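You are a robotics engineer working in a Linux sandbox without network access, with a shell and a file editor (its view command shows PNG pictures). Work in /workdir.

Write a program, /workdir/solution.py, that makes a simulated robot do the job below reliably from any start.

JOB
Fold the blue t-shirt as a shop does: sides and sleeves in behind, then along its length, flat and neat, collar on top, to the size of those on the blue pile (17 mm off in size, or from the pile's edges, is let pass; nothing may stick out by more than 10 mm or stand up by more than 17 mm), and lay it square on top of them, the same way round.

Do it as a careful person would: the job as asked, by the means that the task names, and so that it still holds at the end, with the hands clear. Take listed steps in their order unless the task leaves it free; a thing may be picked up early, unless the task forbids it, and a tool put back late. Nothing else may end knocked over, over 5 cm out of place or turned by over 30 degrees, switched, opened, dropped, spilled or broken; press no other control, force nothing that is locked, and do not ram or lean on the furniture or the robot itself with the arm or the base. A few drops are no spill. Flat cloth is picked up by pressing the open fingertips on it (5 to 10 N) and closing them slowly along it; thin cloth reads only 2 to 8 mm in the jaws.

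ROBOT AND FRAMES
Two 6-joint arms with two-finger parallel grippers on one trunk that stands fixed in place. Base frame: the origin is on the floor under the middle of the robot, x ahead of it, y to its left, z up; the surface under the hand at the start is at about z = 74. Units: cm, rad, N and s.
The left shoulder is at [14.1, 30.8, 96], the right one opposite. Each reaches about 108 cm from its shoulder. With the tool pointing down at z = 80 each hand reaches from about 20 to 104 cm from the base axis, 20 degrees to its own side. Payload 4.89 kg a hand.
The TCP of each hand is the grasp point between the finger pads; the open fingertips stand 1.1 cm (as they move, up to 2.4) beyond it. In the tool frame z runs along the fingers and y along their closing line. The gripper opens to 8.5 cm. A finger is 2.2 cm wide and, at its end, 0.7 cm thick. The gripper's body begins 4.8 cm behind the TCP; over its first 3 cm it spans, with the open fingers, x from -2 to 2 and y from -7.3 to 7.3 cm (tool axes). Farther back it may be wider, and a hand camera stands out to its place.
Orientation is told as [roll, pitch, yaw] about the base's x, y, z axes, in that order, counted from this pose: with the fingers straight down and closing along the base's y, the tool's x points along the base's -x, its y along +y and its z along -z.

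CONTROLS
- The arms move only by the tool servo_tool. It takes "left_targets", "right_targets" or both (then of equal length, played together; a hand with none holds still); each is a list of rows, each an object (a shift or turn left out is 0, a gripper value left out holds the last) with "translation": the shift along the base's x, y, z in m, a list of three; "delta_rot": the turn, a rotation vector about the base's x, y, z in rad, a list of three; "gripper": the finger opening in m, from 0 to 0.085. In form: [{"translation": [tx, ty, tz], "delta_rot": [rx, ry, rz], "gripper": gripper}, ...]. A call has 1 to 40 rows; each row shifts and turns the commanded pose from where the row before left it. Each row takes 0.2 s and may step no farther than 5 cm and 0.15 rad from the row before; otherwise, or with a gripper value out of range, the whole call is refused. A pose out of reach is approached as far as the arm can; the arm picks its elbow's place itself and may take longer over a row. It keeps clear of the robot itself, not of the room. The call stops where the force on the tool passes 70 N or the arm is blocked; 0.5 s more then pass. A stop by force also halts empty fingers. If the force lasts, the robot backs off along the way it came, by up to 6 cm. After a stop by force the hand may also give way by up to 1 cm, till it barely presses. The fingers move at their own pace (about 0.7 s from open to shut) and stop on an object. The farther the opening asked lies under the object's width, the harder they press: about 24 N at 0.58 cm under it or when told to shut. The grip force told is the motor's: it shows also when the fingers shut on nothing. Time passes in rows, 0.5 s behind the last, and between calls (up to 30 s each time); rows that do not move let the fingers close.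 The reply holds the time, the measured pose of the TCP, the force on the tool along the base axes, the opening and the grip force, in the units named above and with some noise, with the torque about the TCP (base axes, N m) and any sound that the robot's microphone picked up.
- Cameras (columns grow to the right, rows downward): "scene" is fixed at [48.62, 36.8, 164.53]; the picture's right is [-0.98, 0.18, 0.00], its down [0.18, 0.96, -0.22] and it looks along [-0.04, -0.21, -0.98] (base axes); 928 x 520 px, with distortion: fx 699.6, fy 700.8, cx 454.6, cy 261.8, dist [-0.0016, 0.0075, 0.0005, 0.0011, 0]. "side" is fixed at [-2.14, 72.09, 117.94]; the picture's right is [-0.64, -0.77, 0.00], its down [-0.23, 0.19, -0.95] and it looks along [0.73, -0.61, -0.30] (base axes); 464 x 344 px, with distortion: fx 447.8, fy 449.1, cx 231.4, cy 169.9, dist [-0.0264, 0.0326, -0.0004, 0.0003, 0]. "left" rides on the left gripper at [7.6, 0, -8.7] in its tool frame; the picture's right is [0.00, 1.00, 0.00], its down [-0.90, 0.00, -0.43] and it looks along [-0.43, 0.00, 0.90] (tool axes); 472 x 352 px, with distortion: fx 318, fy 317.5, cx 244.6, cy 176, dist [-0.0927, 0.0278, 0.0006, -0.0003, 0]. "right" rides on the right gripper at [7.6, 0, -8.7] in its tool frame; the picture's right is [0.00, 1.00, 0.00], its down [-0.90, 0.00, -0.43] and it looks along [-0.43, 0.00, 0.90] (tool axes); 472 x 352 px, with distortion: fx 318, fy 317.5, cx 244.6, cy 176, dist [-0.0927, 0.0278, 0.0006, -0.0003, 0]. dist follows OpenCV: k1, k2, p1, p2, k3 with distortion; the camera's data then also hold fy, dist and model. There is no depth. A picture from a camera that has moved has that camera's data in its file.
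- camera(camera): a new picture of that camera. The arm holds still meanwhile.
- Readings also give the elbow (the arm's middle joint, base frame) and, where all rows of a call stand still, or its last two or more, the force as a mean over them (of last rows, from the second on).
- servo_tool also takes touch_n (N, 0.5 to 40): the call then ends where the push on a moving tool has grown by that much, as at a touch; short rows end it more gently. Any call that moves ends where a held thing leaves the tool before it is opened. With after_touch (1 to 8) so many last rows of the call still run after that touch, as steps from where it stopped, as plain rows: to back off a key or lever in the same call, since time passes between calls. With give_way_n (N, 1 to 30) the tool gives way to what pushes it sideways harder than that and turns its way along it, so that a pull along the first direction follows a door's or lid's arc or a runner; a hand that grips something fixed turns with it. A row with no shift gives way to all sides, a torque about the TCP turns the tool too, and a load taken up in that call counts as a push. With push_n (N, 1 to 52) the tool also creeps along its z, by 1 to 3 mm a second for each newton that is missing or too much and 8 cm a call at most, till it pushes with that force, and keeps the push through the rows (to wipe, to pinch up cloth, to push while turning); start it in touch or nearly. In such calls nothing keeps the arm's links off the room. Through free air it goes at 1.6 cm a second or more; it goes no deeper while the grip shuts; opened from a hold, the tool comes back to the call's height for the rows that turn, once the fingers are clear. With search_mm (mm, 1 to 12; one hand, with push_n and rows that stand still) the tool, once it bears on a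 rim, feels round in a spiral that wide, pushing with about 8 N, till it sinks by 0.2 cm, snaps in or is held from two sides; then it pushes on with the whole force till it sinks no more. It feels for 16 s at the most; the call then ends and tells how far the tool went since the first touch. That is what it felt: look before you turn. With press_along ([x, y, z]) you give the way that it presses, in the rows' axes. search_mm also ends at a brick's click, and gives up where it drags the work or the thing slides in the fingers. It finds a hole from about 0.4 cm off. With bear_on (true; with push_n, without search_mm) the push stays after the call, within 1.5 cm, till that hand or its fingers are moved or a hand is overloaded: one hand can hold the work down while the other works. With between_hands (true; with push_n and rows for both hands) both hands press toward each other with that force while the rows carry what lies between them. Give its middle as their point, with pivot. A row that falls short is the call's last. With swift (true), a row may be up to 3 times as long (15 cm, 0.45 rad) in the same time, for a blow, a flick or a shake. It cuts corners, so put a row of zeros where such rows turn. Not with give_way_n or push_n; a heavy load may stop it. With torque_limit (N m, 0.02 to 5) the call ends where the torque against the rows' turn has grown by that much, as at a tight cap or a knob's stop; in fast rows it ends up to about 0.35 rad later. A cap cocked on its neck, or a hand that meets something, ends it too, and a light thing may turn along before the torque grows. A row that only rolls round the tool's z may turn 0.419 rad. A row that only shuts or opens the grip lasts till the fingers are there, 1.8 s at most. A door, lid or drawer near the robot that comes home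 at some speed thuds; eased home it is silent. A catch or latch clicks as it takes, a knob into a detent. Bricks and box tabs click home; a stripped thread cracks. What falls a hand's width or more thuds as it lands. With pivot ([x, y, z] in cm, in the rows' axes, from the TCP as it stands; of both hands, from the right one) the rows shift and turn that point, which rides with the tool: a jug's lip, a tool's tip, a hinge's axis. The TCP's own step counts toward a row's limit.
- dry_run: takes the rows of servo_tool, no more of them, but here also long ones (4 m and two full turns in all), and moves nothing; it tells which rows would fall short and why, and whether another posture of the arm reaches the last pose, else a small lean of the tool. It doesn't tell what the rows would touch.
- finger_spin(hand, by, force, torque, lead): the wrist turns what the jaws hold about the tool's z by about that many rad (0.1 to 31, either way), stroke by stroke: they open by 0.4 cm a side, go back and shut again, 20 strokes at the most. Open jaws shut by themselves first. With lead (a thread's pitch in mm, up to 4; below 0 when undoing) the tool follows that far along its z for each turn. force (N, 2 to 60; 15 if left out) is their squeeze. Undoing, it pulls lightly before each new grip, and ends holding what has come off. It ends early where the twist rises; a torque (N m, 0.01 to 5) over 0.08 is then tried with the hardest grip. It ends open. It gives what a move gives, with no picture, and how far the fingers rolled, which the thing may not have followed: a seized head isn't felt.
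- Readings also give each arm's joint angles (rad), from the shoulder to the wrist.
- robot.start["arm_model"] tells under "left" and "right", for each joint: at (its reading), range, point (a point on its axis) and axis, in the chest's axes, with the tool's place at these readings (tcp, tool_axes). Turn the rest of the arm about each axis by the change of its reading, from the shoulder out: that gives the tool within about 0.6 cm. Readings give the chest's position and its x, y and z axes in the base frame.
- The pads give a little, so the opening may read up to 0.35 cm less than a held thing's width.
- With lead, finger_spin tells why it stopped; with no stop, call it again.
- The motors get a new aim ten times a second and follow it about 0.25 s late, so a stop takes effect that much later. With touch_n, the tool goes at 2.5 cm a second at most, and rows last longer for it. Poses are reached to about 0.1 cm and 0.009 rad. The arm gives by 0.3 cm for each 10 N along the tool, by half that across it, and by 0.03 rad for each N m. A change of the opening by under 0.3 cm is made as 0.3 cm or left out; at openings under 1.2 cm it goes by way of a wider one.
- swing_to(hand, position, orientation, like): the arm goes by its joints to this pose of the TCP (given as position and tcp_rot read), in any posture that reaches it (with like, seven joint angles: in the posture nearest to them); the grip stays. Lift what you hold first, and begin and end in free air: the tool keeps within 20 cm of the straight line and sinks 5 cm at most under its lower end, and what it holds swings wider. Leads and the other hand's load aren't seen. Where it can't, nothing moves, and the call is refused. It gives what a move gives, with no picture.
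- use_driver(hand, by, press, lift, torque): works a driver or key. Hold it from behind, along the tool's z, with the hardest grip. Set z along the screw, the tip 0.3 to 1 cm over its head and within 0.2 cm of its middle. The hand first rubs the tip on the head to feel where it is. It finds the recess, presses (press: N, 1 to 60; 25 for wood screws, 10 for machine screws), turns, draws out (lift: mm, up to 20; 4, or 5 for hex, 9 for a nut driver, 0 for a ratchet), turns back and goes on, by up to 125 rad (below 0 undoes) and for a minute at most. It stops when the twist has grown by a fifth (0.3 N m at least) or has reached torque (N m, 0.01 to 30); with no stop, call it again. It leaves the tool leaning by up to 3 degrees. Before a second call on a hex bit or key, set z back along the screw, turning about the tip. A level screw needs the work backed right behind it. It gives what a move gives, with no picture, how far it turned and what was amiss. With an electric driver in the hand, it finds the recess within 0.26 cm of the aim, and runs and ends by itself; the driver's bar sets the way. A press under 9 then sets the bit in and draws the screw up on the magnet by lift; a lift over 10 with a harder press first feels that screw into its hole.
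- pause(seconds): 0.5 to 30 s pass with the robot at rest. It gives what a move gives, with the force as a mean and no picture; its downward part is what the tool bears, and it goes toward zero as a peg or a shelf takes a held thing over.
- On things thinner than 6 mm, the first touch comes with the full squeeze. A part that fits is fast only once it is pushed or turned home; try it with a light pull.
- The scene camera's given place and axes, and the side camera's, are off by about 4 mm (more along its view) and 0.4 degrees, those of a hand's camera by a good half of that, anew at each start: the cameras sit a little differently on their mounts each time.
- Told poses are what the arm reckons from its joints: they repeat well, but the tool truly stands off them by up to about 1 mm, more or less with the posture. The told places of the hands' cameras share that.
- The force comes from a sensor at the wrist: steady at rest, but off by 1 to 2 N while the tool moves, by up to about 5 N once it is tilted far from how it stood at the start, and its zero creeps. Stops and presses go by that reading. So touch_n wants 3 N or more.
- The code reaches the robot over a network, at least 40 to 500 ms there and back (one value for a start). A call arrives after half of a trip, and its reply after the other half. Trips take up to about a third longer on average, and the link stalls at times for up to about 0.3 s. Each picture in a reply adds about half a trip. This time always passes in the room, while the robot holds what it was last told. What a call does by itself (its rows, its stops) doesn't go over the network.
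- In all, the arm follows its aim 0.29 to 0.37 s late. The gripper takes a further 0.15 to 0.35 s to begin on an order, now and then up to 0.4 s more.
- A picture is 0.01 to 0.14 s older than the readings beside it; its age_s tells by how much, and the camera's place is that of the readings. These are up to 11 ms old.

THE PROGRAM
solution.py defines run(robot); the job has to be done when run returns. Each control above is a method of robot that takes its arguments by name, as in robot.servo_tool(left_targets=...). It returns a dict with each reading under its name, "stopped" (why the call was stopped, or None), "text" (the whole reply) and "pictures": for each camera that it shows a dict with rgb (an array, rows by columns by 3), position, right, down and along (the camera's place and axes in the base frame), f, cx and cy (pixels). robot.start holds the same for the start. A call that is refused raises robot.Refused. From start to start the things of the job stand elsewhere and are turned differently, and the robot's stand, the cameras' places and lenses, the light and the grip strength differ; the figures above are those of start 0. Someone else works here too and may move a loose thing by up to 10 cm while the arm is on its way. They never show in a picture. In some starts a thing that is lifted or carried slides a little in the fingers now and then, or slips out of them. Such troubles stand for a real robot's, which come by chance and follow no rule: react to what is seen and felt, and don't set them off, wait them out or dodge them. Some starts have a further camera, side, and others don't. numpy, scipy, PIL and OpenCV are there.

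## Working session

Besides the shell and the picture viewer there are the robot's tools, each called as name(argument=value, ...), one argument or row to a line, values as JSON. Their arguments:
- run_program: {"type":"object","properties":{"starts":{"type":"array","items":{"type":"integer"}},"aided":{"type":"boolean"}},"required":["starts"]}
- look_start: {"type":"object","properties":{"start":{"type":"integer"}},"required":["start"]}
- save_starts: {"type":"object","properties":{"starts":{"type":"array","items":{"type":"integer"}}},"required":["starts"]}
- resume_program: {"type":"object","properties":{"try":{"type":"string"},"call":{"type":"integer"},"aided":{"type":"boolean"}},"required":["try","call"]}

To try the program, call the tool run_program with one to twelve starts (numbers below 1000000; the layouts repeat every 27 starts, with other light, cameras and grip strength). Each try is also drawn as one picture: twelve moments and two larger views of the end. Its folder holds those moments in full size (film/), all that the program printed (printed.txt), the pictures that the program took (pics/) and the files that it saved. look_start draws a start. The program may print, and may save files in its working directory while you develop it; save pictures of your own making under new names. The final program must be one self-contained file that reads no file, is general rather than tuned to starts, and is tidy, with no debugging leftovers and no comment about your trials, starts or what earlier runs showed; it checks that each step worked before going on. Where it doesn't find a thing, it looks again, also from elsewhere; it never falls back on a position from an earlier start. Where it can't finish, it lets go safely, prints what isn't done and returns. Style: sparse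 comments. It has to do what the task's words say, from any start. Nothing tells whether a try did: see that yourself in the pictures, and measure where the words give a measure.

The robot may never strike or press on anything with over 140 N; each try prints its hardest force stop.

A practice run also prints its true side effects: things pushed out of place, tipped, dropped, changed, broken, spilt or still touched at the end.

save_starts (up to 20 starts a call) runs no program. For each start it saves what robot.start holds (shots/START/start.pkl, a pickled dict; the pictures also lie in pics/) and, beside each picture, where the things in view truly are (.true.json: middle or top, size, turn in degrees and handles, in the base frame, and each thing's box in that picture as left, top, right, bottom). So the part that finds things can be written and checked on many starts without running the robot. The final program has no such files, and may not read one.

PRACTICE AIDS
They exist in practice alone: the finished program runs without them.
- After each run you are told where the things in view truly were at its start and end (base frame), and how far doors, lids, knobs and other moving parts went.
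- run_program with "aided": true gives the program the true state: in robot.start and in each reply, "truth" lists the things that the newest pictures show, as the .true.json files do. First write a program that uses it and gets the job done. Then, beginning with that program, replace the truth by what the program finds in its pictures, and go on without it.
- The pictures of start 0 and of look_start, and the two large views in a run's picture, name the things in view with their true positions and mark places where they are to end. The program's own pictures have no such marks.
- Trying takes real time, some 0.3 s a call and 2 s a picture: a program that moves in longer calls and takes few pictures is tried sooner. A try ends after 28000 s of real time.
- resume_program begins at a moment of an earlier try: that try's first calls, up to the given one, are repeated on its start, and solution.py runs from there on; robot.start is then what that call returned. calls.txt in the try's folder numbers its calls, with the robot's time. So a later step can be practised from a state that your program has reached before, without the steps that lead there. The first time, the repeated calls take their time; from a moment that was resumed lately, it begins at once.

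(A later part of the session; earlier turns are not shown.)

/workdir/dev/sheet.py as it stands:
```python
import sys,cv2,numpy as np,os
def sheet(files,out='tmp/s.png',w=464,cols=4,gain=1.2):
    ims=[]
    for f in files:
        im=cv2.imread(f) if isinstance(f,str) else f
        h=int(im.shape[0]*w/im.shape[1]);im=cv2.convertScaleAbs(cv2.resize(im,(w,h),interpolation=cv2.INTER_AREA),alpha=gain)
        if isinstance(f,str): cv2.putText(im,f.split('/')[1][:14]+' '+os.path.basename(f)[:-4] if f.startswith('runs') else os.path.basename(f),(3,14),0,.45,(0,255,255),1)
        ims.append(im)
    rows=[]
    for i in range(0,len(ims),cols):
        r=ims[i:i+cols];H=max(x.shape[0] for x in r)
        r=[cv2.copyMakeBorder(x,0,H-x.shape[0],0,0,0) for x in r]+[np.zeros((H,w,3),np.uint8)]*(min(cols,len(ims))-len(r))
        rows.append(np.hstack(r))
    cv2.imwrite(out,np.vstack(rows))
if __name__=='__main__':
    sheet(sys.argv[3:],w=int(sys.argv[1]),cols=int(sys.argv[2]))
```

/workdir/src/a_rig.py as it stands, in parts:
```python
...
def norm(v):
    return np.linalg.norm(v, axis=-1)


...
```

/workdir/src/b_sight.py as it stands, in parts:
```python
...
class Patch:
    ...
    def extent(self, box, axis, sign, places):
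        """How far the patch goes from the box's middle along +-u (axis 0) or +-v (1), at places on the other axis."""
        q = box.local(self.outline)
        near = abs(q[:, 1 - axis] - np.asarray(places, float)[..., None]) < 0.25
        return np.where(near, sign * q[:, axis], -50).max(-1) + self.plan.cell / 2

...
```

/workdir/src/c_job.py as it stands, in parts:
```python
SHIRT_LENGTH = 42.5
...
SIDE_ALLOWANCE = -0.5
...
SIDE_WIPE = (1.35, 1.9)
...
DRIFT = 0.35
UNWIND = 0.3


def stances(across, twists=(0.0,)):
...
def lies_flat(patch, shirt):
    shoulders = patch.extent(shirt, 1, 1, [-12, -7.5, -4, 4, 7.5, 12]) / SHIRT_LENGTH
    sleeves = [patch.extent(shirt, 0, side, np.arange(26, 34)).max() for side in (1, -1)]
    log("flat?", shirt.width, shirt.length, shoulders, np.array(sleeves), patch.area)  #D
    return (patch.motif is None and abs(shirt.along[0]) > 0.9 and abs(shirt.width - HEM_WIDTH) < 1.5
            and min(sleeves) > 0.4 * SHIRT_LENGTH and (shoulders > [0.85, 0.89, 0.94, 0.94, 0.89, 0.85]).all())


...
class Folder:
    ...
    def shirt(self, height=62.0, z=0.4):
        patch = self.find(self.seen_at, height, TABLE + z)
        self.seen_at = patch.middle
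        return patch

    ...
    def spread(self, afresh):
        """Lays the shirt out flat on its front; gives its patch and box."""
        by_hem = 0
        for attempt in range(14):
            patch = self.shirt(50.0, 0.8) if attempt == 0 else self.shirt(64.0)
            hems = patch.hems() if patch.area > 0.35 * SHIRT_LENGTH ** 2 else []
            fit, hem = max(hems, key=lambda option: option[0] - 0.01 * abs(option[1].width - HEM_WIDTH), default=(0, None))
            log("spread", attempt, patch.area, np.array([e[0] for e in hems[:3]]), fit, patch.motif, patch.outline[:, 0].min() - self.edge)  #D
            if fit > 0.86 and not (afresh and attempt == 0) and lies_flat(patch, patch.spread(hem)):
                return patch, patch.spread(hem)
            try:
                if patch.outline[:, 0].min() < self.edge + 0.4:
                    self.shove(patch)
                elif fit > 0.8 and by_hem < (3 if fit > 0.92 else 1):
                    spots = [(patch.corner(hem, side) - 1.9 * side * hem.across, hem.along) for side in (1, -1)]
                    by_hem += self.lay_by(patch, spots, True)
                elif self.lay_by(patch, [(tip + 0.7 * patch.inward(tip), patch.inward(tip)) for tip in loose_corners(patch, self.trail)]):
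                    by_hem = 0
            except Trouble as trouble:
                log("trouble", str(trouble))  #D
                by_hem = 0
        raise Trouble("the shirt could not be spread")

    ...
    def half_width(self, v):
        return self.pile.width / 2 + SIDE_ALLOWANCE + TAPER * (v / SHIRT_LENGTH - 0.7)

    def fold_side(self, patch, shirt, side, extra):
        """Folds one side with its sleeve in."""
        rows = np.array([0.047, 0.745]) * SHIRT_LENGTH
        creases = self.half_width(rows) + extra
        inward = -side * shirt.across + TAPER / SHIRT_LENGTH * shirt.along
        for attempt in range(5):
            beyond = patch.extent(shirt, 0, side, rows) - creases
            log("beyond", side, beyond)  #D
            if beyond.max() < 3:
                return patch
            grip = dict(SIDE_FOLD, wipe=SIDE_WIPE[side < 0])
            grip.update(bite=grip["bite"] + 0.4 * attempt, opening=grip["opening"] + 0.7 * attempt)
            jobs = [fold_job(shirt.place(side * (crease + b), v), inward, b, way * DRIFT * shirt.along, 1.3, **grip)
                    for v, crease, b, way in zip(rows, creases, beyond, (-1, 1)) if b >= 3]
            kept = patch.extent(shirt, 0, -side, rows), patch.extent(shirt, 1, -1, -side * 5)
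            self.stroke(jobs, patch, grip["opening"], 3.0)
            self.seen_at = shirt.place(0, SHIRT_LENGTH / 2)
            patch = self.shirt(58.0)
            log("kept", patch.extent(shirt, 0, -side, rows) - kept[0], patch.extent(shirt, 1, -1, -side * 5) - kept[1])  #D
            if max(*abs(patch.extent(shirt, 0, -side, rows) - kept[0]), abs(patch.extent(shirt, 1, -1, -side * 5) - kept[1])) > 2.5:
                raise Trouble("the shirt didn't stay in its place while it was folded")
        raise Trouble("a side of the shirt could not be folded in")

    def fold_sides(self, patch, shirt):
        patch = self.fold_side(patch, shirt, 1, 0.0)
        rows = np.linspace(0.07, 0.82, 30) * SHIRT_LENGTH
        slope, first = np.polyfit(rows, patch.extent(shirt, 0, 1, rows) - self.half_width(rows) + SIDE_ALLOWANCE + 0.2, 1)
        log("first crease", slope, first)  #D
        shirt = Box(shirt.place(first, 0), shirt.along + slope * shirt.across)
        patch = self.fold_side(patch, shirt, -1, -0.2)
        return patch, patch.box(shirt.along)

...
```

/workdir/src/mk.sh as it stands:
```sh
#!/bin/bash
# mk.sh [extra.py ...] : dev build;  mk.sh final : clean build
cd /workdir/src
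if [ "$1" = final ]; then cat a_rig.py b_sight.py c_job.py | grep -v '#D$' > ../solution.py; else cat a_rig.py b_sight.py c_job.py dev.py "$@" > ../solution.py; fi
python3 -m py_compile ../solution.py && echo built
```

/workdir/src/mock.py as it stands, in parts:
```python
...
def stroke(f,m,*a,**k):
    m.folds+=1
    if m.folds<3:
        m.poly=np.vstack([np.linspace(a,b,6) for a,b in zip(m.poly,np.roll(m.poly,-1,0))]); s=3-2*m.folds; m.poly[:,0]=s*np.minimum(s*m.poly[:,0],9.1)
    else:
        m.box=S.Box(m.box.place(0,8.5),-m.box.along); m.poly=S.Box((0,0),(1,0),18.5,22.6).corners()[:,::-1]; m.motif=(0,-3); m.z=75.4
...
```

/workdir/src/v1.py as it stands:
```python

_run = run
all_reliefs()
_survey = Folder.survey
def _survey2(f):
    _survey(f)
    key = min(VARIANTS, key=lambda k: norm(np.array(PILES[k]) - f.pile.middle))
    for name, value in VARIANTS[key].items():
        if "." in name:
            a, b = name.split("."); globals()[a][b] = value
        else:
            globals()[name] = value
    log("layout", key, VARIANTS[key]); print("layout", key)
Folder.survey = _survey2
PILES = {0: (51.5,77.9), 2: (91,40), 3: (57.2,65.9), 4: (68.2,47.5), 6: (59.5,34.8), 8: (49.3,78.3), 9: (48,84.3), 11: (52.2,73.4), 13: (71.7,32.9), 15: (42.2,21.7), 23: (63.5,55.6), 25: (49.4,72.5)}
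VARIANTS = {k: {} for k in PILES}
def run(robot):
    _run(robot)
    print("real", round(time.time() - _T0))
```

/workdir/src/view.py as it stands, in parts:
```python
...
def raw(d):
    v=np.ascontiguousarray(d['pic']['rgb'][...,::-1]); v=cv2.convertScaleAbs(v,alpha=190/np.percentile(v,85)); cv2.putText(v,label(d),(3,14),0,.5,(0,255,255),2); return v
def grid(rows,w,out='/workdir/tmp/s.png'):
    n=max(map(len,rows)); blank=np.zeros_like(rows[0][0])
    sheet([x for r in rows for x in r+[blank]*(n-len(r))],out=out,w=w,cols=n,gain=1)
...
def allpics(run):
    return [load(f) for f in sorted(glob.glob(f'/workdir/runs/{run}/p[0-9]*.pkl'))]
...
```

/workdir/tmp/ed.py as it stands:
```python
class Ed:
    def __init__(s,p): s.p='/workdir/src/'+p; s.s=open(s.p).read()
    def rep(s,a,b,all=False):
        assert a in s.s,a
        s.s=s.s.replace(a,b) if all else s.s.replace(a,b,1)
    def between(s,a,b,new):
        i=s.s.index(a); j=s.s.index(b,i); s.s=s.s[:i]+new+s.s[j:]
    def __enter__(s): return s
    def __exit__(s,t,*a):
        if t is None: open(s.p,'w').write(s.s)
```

```bash
cd /workdir; grep -v "^\[....\] #" tmp/mock/13/log.txt | cut -c1-200; sed -n 30,50p tmp/mock/13/log.txt | cut -c1-250
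```

```text
[   9] survey [[0.3, 48.4], [0.3, 48.4]] [([71.0, 35.0], 329, False, True, 0.82), ([74.0, -1.0], 264, False, False, 0.73)]
[  10] pile [71.7, 32.89] -21.06 18.88 22.8 80.19 [-0.0, -3.3]
[  10] edge, spot 48.4 [50.9, -9.01]
[  10] layout 13 {}
[  10] spread 0 332.56 [] 0 None 17.65
[  10] changed 0.01 2118
[  10] span 27.91 1 False
[  10] spread 1 1302.16 [0.97, 0.82, 0.82] 0.97 None 3.42
[  10] flat? 29.32 42.92 [0.91, 0.95, 1.01, 1.01, 0.95, 0.91] [21.39, 21.39] 1302.16
[  10] beyond 1 [6.13, 11.94]
[  11] changed 0.01 2276
[  11] kept [-0.08, -0.17] -0.02
[  11] beyond 1 [0.93, 0.3]
[  11] first crease -0.02 0.68
[  11] beyond -1 [6.89, 11.92]
[  11] changed 0.01 2246
[  12] kept [0.04, -0.04] 0.01
[  12] beyond -1 [1.74, 0.43]
[  12] relief fold_sides
[  12] strip [77.11, -5.74] 25.77 18.45 42.91
[  12] again: the hands can't reach the fold
[  12] spread 0 757.8 [] 0 None 5.54
[  13] changed 0.03 2120
[  13] span 45.91 1 False
[  13] spread 1 1301.96 [0.97, 0.82, 0.82] 0.97 None 3.42
[  13] flat? 29.27 42.92 [0.91, 0.95, 1.01, 1.01, 0.95, 0.91] [21.37, 21.41] 1301.96
[  13] changed 0.01 2149
[  13] span 27.7 -1 True
[  13] spread 2 1412.76 [0.96, 0.82, 0.82] 0.96 None 2.35
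[  13] flat? 31.6 42.79 [0.92, 0.96, 1.01, 1.01, 0.96, 0.92] [23.14, 23.27] 1412.76
[  13] beyond 1 [7.19, 13.77]
[  14] changed 0.03 2072
[  14] kept [0.04, 0.04] -0.06
[  14] beyond 1 [0.95, 0.13]
[  14] first crease -0.03 0.68
[  14] beyond -1 [8.1, 13.76]
[  14] changed 0.03 2078
[  14] kept [0.0, -0.0] -0.03
[  14] beyond -1 [1.7, 0.36]
[  15] relief fold_sides
[  15] strip [72.27, -8.81] 0.54 18.4 43.02
[  15] changed 0.01 2377
[  15] relief fold_length
[  15] package [59.28, -8.94] -179.81 18.6 22.82 [-0.04, -3.23] 1.0 0.08
[  15] off stage -16.26 3.43 2.77 27.24
[  15] slide left 1.1 [59.28, -8.94] [61.12, 2.53] 2.77
[  16] package [61.28, 2.54] -20.69 18.74 22.88 [-0.02, -3.1] 0.99 0.07
[  16] off stage -4.76 1.18 -0.01 27.31
[  16] slide left -0.03 [61.28, 2.54] [61.89, 7.41] -0.01
[  16] pile [71.74, 32.88] -20.98 18.88 22.85 80.19 [-0.0, -3.32]
[  16] package [61.89, 7.39] -21.04 18.74 22.86 [0.01, -3.11] 0.99 0.06
[  16] off stage -0.02 -0.08 0.0 27.31
[  16] relief line_up
[  16] changed 0.0 2265
[  17] on pile [0.0, -0.0] -0.08 18.69 22.89 [-0.01, -0.23] 0.0
[  17] relief lies_square
[  10] #23 t=39.4 n=2  ('l', [42.0, 42.2, 112.0], 8.5, [0.0, 0.0, 0.0]) ('r', [61.28, -16.08, 133.28], 8.5, [0.0, 0.0, 0.0])
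[  10] #24 pic right
[  10] #25 t=41.0 n=2  ('l', [42.0, 42.0, 112.0], 8.5, [0.0, 0.0, 0.0]) ('r', [59.23, -22.38, 137.71], 8.5, [0.0, 0.0, 0.0])
[  10] #26 pic right
[  10] #27 t=44.0 n=9  ('l', [56.31, 14.79, 137.28], 8.5, [0.0, 0.0, 0.0]) ('r', [42.0, -45.78, 112.0], 8.5, [0.0, 0.0, 0.0])
[  10] #28 pic left
[  10] spread 1 1302.16 [0.97, 0.82, 0.82] 0.97 None 3.42
[  10] flat? 29.32 42.92 [0.91, 0.95, 1.01, 1.01, 0.95, 0.91] [21.39, 21.39] 1302.16
[  10] beyond 1 [6.13, 11.94]
[  11] #29 t=51.0 n=29  ('l', [53.41, -1.48, 82.72], 2.8, [0.0, 0.0, 0.0]) ('r', [76.46, 16.52, 82.8], 2.8, [0.0, 0.0, 0.0])
[  11] #30 pic left
[  11] changed 0.01 2276
[  11] #31 t=52.8 n=3  ('l', [53.41, -1.48, 76.85], 2.8, [0.0, 0.0, 0.0]) ('r', [76.45, 16.51, 76.93], 2.8, [0.0, 0.0, 0.0])
[  11] #32 t=55.0 n=7  ('l', [53.64, -2.55, 76.53], 0.6, [0.0, 0.0, 0.0]) ('r', [77.17, 15.68, 76.61], 0.6, [0.0, 0.0, 0.0])
[  11] #33 t=58.2 n=12  ('l', [57.95, -11.81, 77.62], 0.6, [0.0, 0.0, 0.0]) ('r', [87.42, -3.49, 77.55], 0.6, [0.0, 0.0, 0.0])
[  11] #34 t=61.8 n=14  ('l', [59.32, -14.63, 82.57], 3.0, [0.0, 0.0, 0.0]) ('r', [88.94, -6.33, 82.65], 3.0, [0.0, 0.0, 0.0])
[  11] #35 t=65.8 n=16  ('l', [42.0, 42.14, 112.0], 8.5, [0.0, 0.0, 0.0]) ('r', [69.35, -11.95, 122.67], 8.5, [0.0, 0.0, 0.0])
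[  11] #36 pic right
[  11] kept [-0.08, -0.17] -0.02
[  11] beyond 1 [0.93, 0.3]
[  11] first crease -0.02 0.68
```

```bash
cd /workdir; cat tmp/a4.py; python3 - <<'E'
import sys; sys.path.insert(0,'/workdir/src')
from view import *
rows=[]
for run in ('016_start54','016_start79'):
    D=allpics(run)
    V=[d for d in D if d.get('tag')=='side']
    rows.append([cv2.resize(raw(d)[60:300,60:420],None,fx=1.7,fy=1.7,interpolation=cv2.INTER_CUBIC) for d in V][:3])
    V=[d for d in D if d.get('tag')=='line_up']
    rows.append([cv2.resize(raw(d)[60:300,60:420],None,fx=1.7,fy=1.7,interpolation=cv2.INTER_CUBIC) for d in V][:3])
grid(rows,612,'/workdir/tmp/s1.png')
E
```

```text
import sys; sys.path.insert(0,'/workdir/src')
from view import *
run=sys.argv[1]; S=list(map(int,sys.argv[2:])); rows=[]
for s in S:
    D=allpics(f'{run}_start{s}')
    rows.append([raw(d) for d in D if d.get('tag')=='side']+[raw([d for d in D if d.get('tag')=='check'][0])])
grid(rows,472,'/workdir/tmp/s1.png')
```

View /workdir/tmp/s1.png

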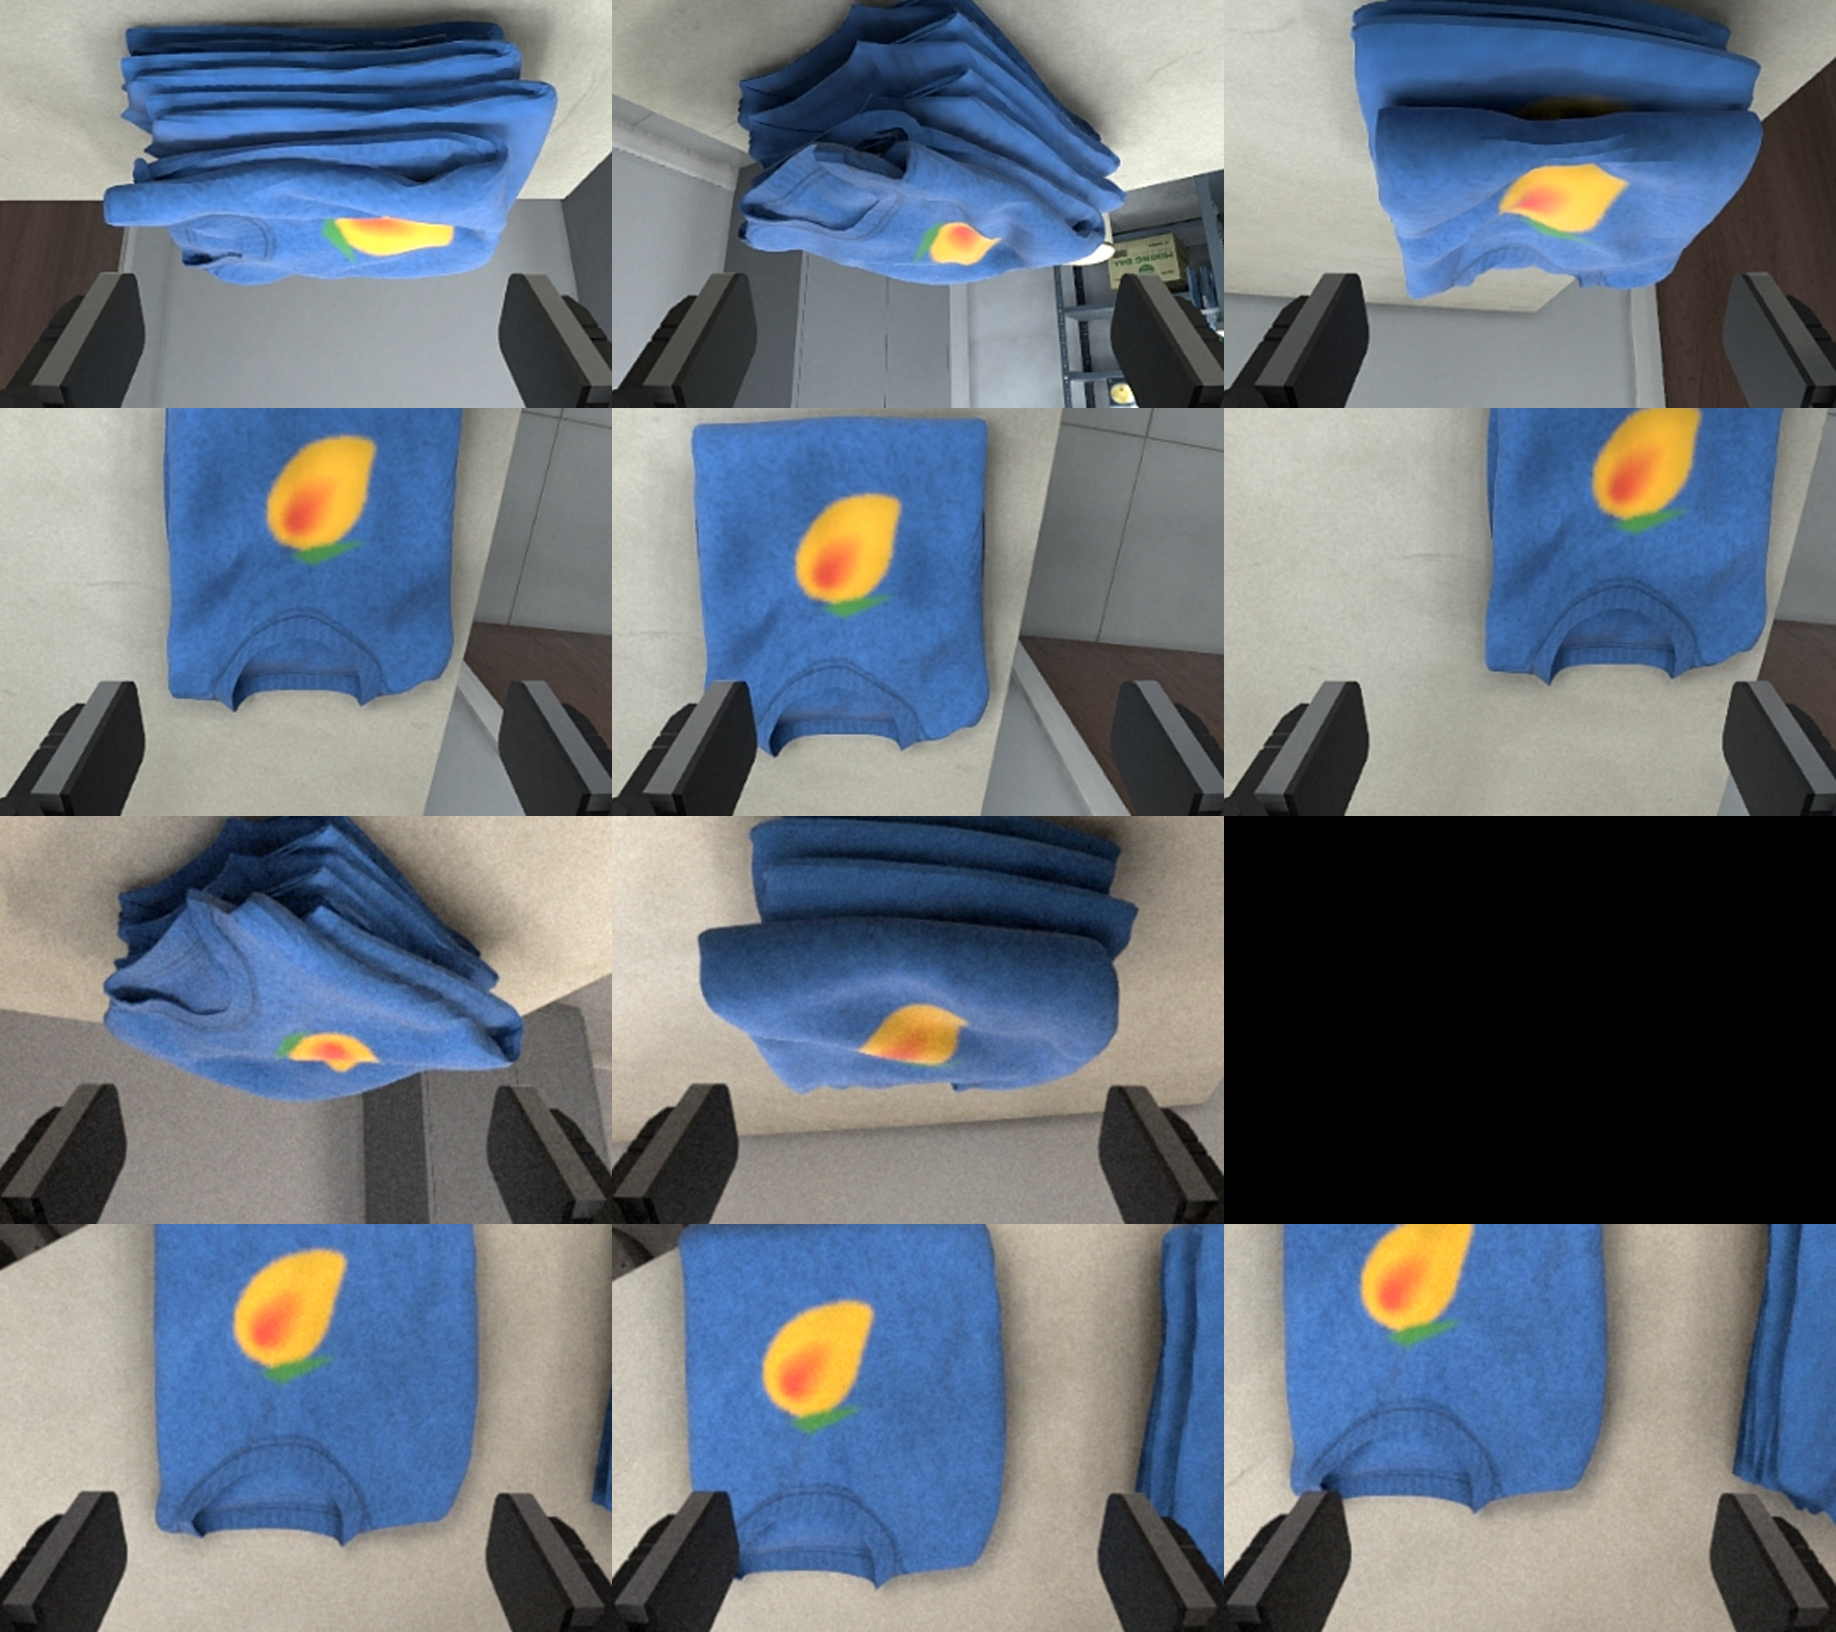

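```bash
cd /workdir; python3 - <<'E'
import sys; sys.path.insert(0,'tmp')
from ed import Ed
with Ed('c_job.py') as e:
    e.rep("abs(shirt.along[0]) > 0.9 and","abs(shirt.along[0]) > 0.96 and")
    e.rep("""            if fit > 0.86 and not (afresh and attempt == 0) and lies_flat(patch, patch.spread(hem)):""",
"""            placed = norm(patch.middle - self.spot - [SHIRT_LENGTH / 2, 0]) < 9 and (attempt > 0 or not afresh)
            if placed and fit > 0.86 and lies_flat(patch, patch.spread(hem)):""")
    e.rep("UNWIND = 0.3\n","UNWIND = 0.3\nFIRST = 1\n")
    e.rep("wipe=SIDE_WIPE[side < 0]","wipe=SIDE_WIPE[side != FIRST]")
    e.rep("self.fold_side(patch, shirt, 1, 0.0)","self.fold_side(patch, shirt, FIRST, 0.0)")
    e.rep("np.polyfit(rows, patch.extent(shirt, 0, 1, rows) - self.half_width(rows) + SIDE_ALLOWANCE + 0.2, 1)","FIRST * np.polyfit(rows, patch.extent(shirt, 0, FIRST, rows) - self.half_width(rows) + SIDE_ALLOWANCE + 0.2, 1)")
    e.rep("self.fold_side(patch, shirt, -1, -0.2)","self.fold_side(patch, shirt, -FIRST, -0.2)")
with Ed('v1.py') as e:
    e.rep("VARIANTS = {k: {} for k in PILES}","""VARIANTS = {
    0: {}, 2: {"FIRST": -1}, 3: {"LENGTH_ALLOWANCE": 2.3}, 4: {"FIRST": -1, "LENGTH_ALLOWANCE": 2.3, "DRAG.offset": 0},
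    6: {"LENGTH_ALLOWANCE": 1.0, "DRAG.tilt": 0.3}, 8: {"FIRST": -1, "LENGTH_ALLOWANCE": 1.0}, 9: {"SIDE_ALLOWANCE": 0.0},
    11: {"FIRST": -1, "SIDE_ALLOWANCE": 0.0, "DRAG.offset": 0}, 13: {"DRAG.offset": 0}, 15: {"FIRST": -1, "DRAG.tilt": 0.3},
    23: {"SIDE_ALLOWANCE": 0.0, "LENGTH_ALLOWANCE": 2.3, "DRAG.height": 5}, 25: {"FIRST": -1, "DRAG.height": 5}}""")
with Ed('mock.py') as e:
    e.rep("s=3-2*m.folds;","s=(3-2*m.folds)*S.FIRST;")
E
src/mk.sh v1.py && time python3 src/mock.py 2 13 15 9 3 4 6 8 11 23 25 | grep -v -e real -e layout
```

```text
built
2 t=223 calls 126 cpu 5 clear 1.2 slides 2
13 t=225 calls 129 cpu 5 clear 3.2 slides 2
15 t=227 calls 127 cpu 5 clear 3.7 slides 2
9 t=229 calls 131 cpu 5 clear 1.8 slides 2
3 t=225 calls 131 cpu 4 clear 1.8 slides 2
4 t=222 calls 127 cpu 4 clear 1.3 slides 2
6 t=217 calls 125 cpu 5 clear 3.4 slides 2
8 t=227 calls 129 cpu 4 clear 1.7 slides 2
11 t=225 calls 129 cpu 5 clear 1.8 slides 2
23 t=221 calls 127 cpu 5 clear 1.4 slides 2
25 t=225 calls 129 cpu 5 clear 1.8 slides 2
real	0m53.151s
user	0m51.875s
sys	0m1.748s
```

run_program(
  starts=[81,83,84,85,87,89,90,92,94,96,104,106],
  aided=true,
)

```text
start 81: the program ran to its end; ended at 243 s after 127 calls; force stops 0; side effects: none; picture: runs/017_start81/film.png
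truly, at the start (base frame, cm): blue t-shirt middle [62.8, 36.5, 76.6], its own corners (two of the hem, then the upper outer ends) [[64.7, 36.4, 74.1], [59.7, 40.8, 74.1], [56.5, 43.6, 74.5], [71.4, 31.5, 74.1]], the middle of its top edge [59.2, 47.4, 74.1], 24% lying open; folded blue t-shirt middle [51.5, 77.9, 79.2], turned -85.0 degrees; folded blue t-shirt middle [52.2, 77.7, 77.1], turned -84.0 degrees; folded blue t-shirt middle [52.7, 78.1, 75.0], turned -86.0 degrees
truly, at the end (base frame, cm): blue t-shirt middle [50.6, 76.3, 81.5], its own corners (two of the hem, then the upper outer ends) [[57.7, 81.3, 81.0], [58.6, 75.2, 81.1], [52.0, 71.0, 81.1], [54.8, 82.9, 81.2]], the middle of its top edge [61.4, 75.7, 80.5], 27% lying open
layout 0
real 1746

start 83: the program ran to its end; ended at 1011 s after 388 calls; force stops 0; side effects: kids tee on the floor; picture: runs/017_start83/film.png
truly, at the start (base frame, cm): blue t-shirt middle [81.1, -6.3, 76.6], its own corners (two of the hem, then the upper outer ends) [[82.7, -7.3, 74.1], [80.5, -1.0, 74.1], [79.0, 2.9, 74.5], [86.2, -14.8, 74.1]], the middle of its top edge [83.2, 5.0, 74.1], 24% lying open; folded blue t-shirt middle [90.9, 39.9, 79.2], turned -84.0 degrees; folded blue t-shirt middle [91.5, 39.8, 77.1], turned -82.0 degrees; folded blue t-shirt middle [92.0, 40.3, 75.0], turned -85.0 degrees
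truly, at the end (base frame, cm): blue t-shirt middle [40.6, 49.7, 85.6], its own corners (two of the hem, then the upper outer ends) [[46.0, 45.9, 71.6], [44.9, 46.8, 76.9], [41.7, 50.0, 104.7], [34.4, 49.7, 66.3]], the middle of its top edge [34.1, 56.3, 90.4], 11% lying open
layout 2
Not done: the shirt slipped from the fingers or the arm was stopped
real 6358

start 84: the program ran to its end; ended at 963 s after 432 calls; force stops 0; side effects: none; picture: runs/017_start84/film.png
truly, at the start (base frame, cm): blue t-shirt middle [54.9, 31.4, 76.6], its own corners (two of the hem, then the upper outer ends) [[56.8, 31.0, 74.1], [52.6, 36.2, 74.1], [49.9, 39.5, 74.5], [62.5, 25.1, 74.1]], the middle of its top edge [53.3, 42.8, 74.1], 24% lying open; folded blue t-shirt middle [57.2, 65.9, 79.2], turned -116.0 degrees; folded blue t-shirt middle [57.0, 65.5, 77.1], turned -114.0 degrees; folded blue t-shirt middle [57.7, 65.9, 75.0], turned -117.0 degrees
truly, at the end (base frame, cm): blue t-shirt middle [56.0, 65.5, 81.7], its own corners (two of the hem, then the upper outer ends) [[62.2, 64.3, 81.0], [60.2, 59.6, 81.3], [55.4, 56.4, 80.8], [61.8, 67.5, 81.7]], the middle of its top edge [64.3, 61.1, 80.5], 27% lying open; folded blue t-shirt middle [57.5, 66.7, 79.2], turned -117.0 degrees; folded blue t-shirt middle [57.0, 65.5, 77.1], turned -114.0 degrees; folded blue t-shirt middle [57.7, 65.9, 75.0], turned -117.0 degrees
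layout 3
real 6428

start 85: the program ran to its end; ended at 248 s after 137 calls; force stops 0; side effects: none; picture: runs/017_start85/film.png
truly, at the start (base frame, cm): blue t-shirt middle [63.6, 10.2, 76.6], its own corners (two of the hem, then the upper outer ends) [[65.3, 9.6, 74.1], [61.8, 15.3, 74.1], [59.6, 18.8, 74.5], [70.3, 3.0, 74.1]], the middle of its top edge [63.3, 21.7, 74.1], 24% lying open; folded blue t-shirt middle [68.2, 47.5, 79.2], turned -92.0 degrees; folded blue t-shirt middle [68.5, 46.8, 77.1], turned -91.0 degrees; folded blue t-shirt middle [69.1, 47.2, 75.0], turned -93.0 degrees
truly, at the end (base frame, cm): blue t-shirt middle [66.8, 46.6, 81.6], its own corners (two of the hem, then the upper outer ends) [[75.4, 49.0, 80.7], [73.3, 42.1, 81.1], [69.5, 39.6, 82.0], [71.5, 42.5, 82.4]], the middle of its top edge [78.8, 47.1, 80.4], 28% lying open; folded blue t-shirt middle [68.5, 46.8, 77.1], turned -91.0 degrees
layout 4
real 1821

start 87: the program ran to its end; ended at 286 s after 143 calls; force stops 0; side effects: none; picture: runs/017_start87/film.png
truly, at the start (base frame, cm): blue t-shirt middle [62.9, -6.8, 76.6], its own corners (two of the hem, then the upper outer ends) [[64.5, -7.8, 74.1], [62.3, -1.5, 74.1], [60.8, 2.5, 74.5], [68.0, -15.3, 74.1]], the middle of its top edge [65.1, 4.5, 74.1], 24% lying open; folded blue t-shirt middle [59.5, 34.8, 79.2], turned -108.0 degrees; folded blue t-shirt middle [59.5, 33.8, 77.1], turned -107.0 degrees; folded blue t-shirt middle [60.2, 34.4, 75.0], turned -110.0 degrees
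truly, at the end (base frame, cm): blue t-shirt middle [58.2, 34.7, 81.6], its own corners (two of the hem, then the upper outer ends) [[66.1, 33.9, 81.0], [64.8, 28.8, 81.1], [58.5, 30.1, 81.1], [63.7, 36.1, 81.8]], the middle of its top edge [68.7, 30.6, 80.4], 29% lying open; folded blue t-shirt middle [59.8, 35.7, 79.2], turned -110.0 degrees; folded blue t-shirt middle [59.5, 33.8, 77.1], turned -107.0 degrees; folded blue t-shirt middle [60.2, 34.4, 75.0], turned -110.0 degrees
layout 6
real 2043

start 89: the program ran to its end; ended at 579 s after 217 calls; force stops 0; side effects: none; picture: runs/017_start89/film.png
truly, at the start (base frame, cm): blue t-shirt middle [59.6, 47.4, 76.6], its own corners (two of the hem, then the upper outer ends) [[61.5, 47.0, 74.1], [57.3, 52.2, 74.1], [54.7, 55.5, 74.5], [67.1, 41.0, 74.1]], the middle of its top edge [58.1, 58.8, 74.1], 24% lying open; folded blue t-shirt middle [49.3, 78.3, 79.2], turned -90.0 degrees; folded blue t-shirt middle [49.9, 77.7, 77.1], turned -89.0 degrees; folded blue t-shirt middle [50.3, 78.1, 75.0], turned -92.0 degrees
truly, at the end (base frame, cm): blue t-shirt middle [48.0, 78.2, 81.6], its own corners (two of the hem, then the upper outer ends) [[57.2, 80.6, 82.0], [55.5, 74.1, 81.0], [53.3, 68.6, 82.1], [51.0, 82.0, 81.1]], the middle of its top edge [58.7, 80.4, 80.4], 28% lying open
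layout 8
real 3575

start 90: the program ran to its end; ended at 275 s after 133 calls; force stops 0; side effects: none; picture: runs/017_start90/film.png
truly, at the start (base frame, cm): blue t-shirt middle [41.5, 42.3, 76.6], its own corners (two of the hem, then the upper outer ends) [[43.2, 41.6, 74.1], [40.0, 47.4, 74.1], [37.9, 51.1, 74.5], [47.9, 34.7, 74.1]], the middle of its top edge [41.8, 53.8, 74.1], 24% lying open; folded blue t-shirt middle [48.0, 84.3, 79.2], turned -94.0 degrees; folded blue t-shirt middle [48.3, 83.4, 77.1], turned -93.0 degrees
truly, at the end (base frame, cm): blue t-shirt middle [46.8, 83.6, 81.4], its own corners (two of the hem, then the upper outer ends) [[54.6, 86.9, 81.3], [53.9, 80.1, 81.2], [53.2, 81.9, 81.9], [51.0, 90.5, 81.3]], the middle of its top edge [58.0, 83.6, 80.4], 30% lying open
layout 9
real 1972

start 92: the program ran to its end; ended at 251 s after 129 calls; force stops 0; side effects: none; picture: runs/017_start92/film.png
truly, at the start (base frame, cm): blue t-shirt middle [53.5, 35.7, 76.6], its own corners (two of the hem, then the upper outer ends) [[54.9, 34.4, 74.1], [54.1, 41.1, 74.1], [53.5, 45.2, 74.5], [56.6, 26.3, 74.1]], the middle of its top edge [58.1, 46.3, 74.1], 24% lying open; folded blue t-shirt middle [52.2, 73.4, 79.2], turned -105.0 degrees; folded blue t-shirt middle [52.2, 72.2, 77.1], turned -104.0 degrees; folded blue t-shirt middle [52.9, 72.8, 75.0], turned -106.0 degrees
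truly, at the end (base frame, cm): blue t-shirt middle [51.4, 73.3, 81.6], its own corners (two of the hem, then the upper outer ends) [[59.9, 74.3, 81.3], [58.7, 68.4, 81.2], [51.6, 68.4, 81.6], [55.9, 79.2, 82.5]], the middle of its top edge [62.4, 70.8, 80.4], 28% lying open; folded blue t-shirt middle [52.2, 73.7, 79.2], turned -105.0 degrees; folded blue t-shirt middle [52.2, 72.2, 77.1], turned -104.0 degrees
layout 11
real 1647

start 94: the program ran to its end; ended at 257 s after 125 calls; force stops 0; side effects: none; picture: runs/017_start94/film.png
truly, at the start (base frame, cm): blue t-shirt middle [77.5, -1.6, 76.6], its own corners (two of the hem, then the upper outer ends) [[79.2, -2.6, 74.1], [76.8, 3.7, 74.1], [75.3, 7.7, 74.5], [82.7, -10.0, 74.1]], the middle of its top edge [79.6, 9.7, 74.1], 24% lying open; folded blue t-shirt middle [71.7, 32.9, 79.2], turned -111.0 degrees; folded blue t-shirt middle [71.6, 32.1, 77.1], turned -110.0 degrees; folded blue t-shirt middle [72.3, 32.7, 75.0], turned -112.0 degrees
truly, at the end (base frame, cm): blue t-shirt middle [70.5, 32.9, 81.5], its own corners (two of the hem, then the upper outer ends) [[76.6, 32.0, 81.2], [76.3, 26.7, 81.1], [72.8, 35.7, 81.9], [76.5, 30.7, 80.8]], the middle of its top edge [81.4, 27.5, 80.4], 29% lying open
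layout 13
real 1740

start 96: the program ran to its end; ended at 282 s after 145 calls; force stops 0; side effects: none; picture: runs/017_start96/film.png
truly, at the start (base frame, cm): blue t-shirt middle [49.5, -19.5, 76.6], its own corners (two of the hem, then the upper outer ends) [[51.4, -19.5, 74.1], [46.1, -15.4, 74.1], [42.7, -12.8, 74.5], [58.3, -23.9, 74.1]], the middle of its top edge [45.2, -8.8, 74.1], 24% lying open; folded blue t-shirt middle [42.2, 21.7, 79.2], turned -96.0 degrees; folded blue t-shirt middle [42.4, 20.6, 77.1], turned -95.0 degrees; folded blue t-shirt middle [43.0, 21.0, 75.0], turned -97.0 degrees
truly, at the end (base frame, cm): blue t-shirt middle [41.0, 21.9, 81.6], its own corners (two of the hem, then the upper outer ends) [[47.1, 23.2, 81.6], [47.4, 19.5, 81.0], [44.4, 17.2, 81.1], [47.1, 17.8, 82.7]], the middle of its top edge [51.1, 20.7, 80.4], 27% lying open; folded blue t-shirt middle [42.2, 22.2, 79.2], turned -97.0 degrees; folded blue t-shirt middle [42.4, 20.6, 77.1], turned -95.0 degrees
layout 15
real 2013

start 104: the program ran to its end; ended at 658 s after 303 calls; force stops 0; side effects: none; picture: runs/017_start104/film.png
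truly, at the start (base frame, cm): blue t-shirt middle [66.1, 26.0, 76.6], its own corners (two of the hem, then the upper outer ends) [[67.7, 24.8, 74.1], [66.0, 31.3, 74.1], [64.9, 35.4, 74.5], [70.4, 17.0, 74.1]], the middle of its top edge [69.3, 37.0, 74.1], 24% lying open; folded blue t-shirt middle [63.5, 55.6, 79.2], turned -61.0 degrees; folded blue t-shirt middle [64.1, 54.7, 77.1], turned -60.0 degrees; folded blue t-shirt middle [64.3, 55.5, 75.0], turned -62.0 degrees
truly, at the end (base frame, cm): blue t-shirt middle [63.3, 54.6, 81.6], its own corners (two of the hem, then the upper outer ends) [[64.7, 61.3, 81.7], [71.5, 54.4, 81.7], [71.0, 51.3, 81.4], [63.3, 64.0, 81.7]], the middle of its top edge [72.4, 57.4, 80.6], 27% lying open; folded blue t-shirt middle [62.6, 57.2, 79.2], turned -61.0 degrees; folded blue t-shirt middle [63.9, 54.9, 77.1], turned -60.0 degrees; folded blue t-shirt middle [64.2, 55.6, 75.0], turned -63.0 degrees
layout 23
real 4468

start 106: the program ran to its end; ended at 241 s after 125 calls; force stops 0; side effects: none; picture: runs/017_start106/film.png
truly, at the start (base frame, cm): blue t-shirt middle [54.5, 33.0, 76.6], its own corners (two of the hem, then the upper outer ends) [[56.2, 32.2, 74.1], [53.0, 38.1, 74.1], [51.0, 41.8, 74.5], [60.8, 25.3, 74.1]], the middle of its top edge [54.9, 44.5, 74.1], 24% lying open; folded blue t-shirt middle [49.4, 72.5, 79.2], turned -116.0 degrees; folded blue t-shirt middle [49.3, 72.1, 77.1], turned -115.0 degrees; folded blue t-shirt middle [50.0, 72.4, 75.0], turned -118.0 degrees
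truly, at the end (base frame, cm): blue t-shirt middle [48.1, 72.2, 81.6], its own corners (two of the hem, then the upper outer ends) [[56.2, 70.5, 80.7], [55.0, 66.8, 80.6], [48.4, 69.7, 81.1], [51.3, 66.8, 82.3]], the middle of its top edge [57.7, 68.5, 80.6], 26% lying open; folded blue t-shirt middle [50.3, 74.1, 79.2], turned -117.0 degrees; folded blue t-shirt middle [49.4, 72.4, 77.1], turned -115.0 degrees; folded blue t-shirt middle [50.1, 72.6, 75.0], turned -118.0 degrees
layout 25
real 1712
```

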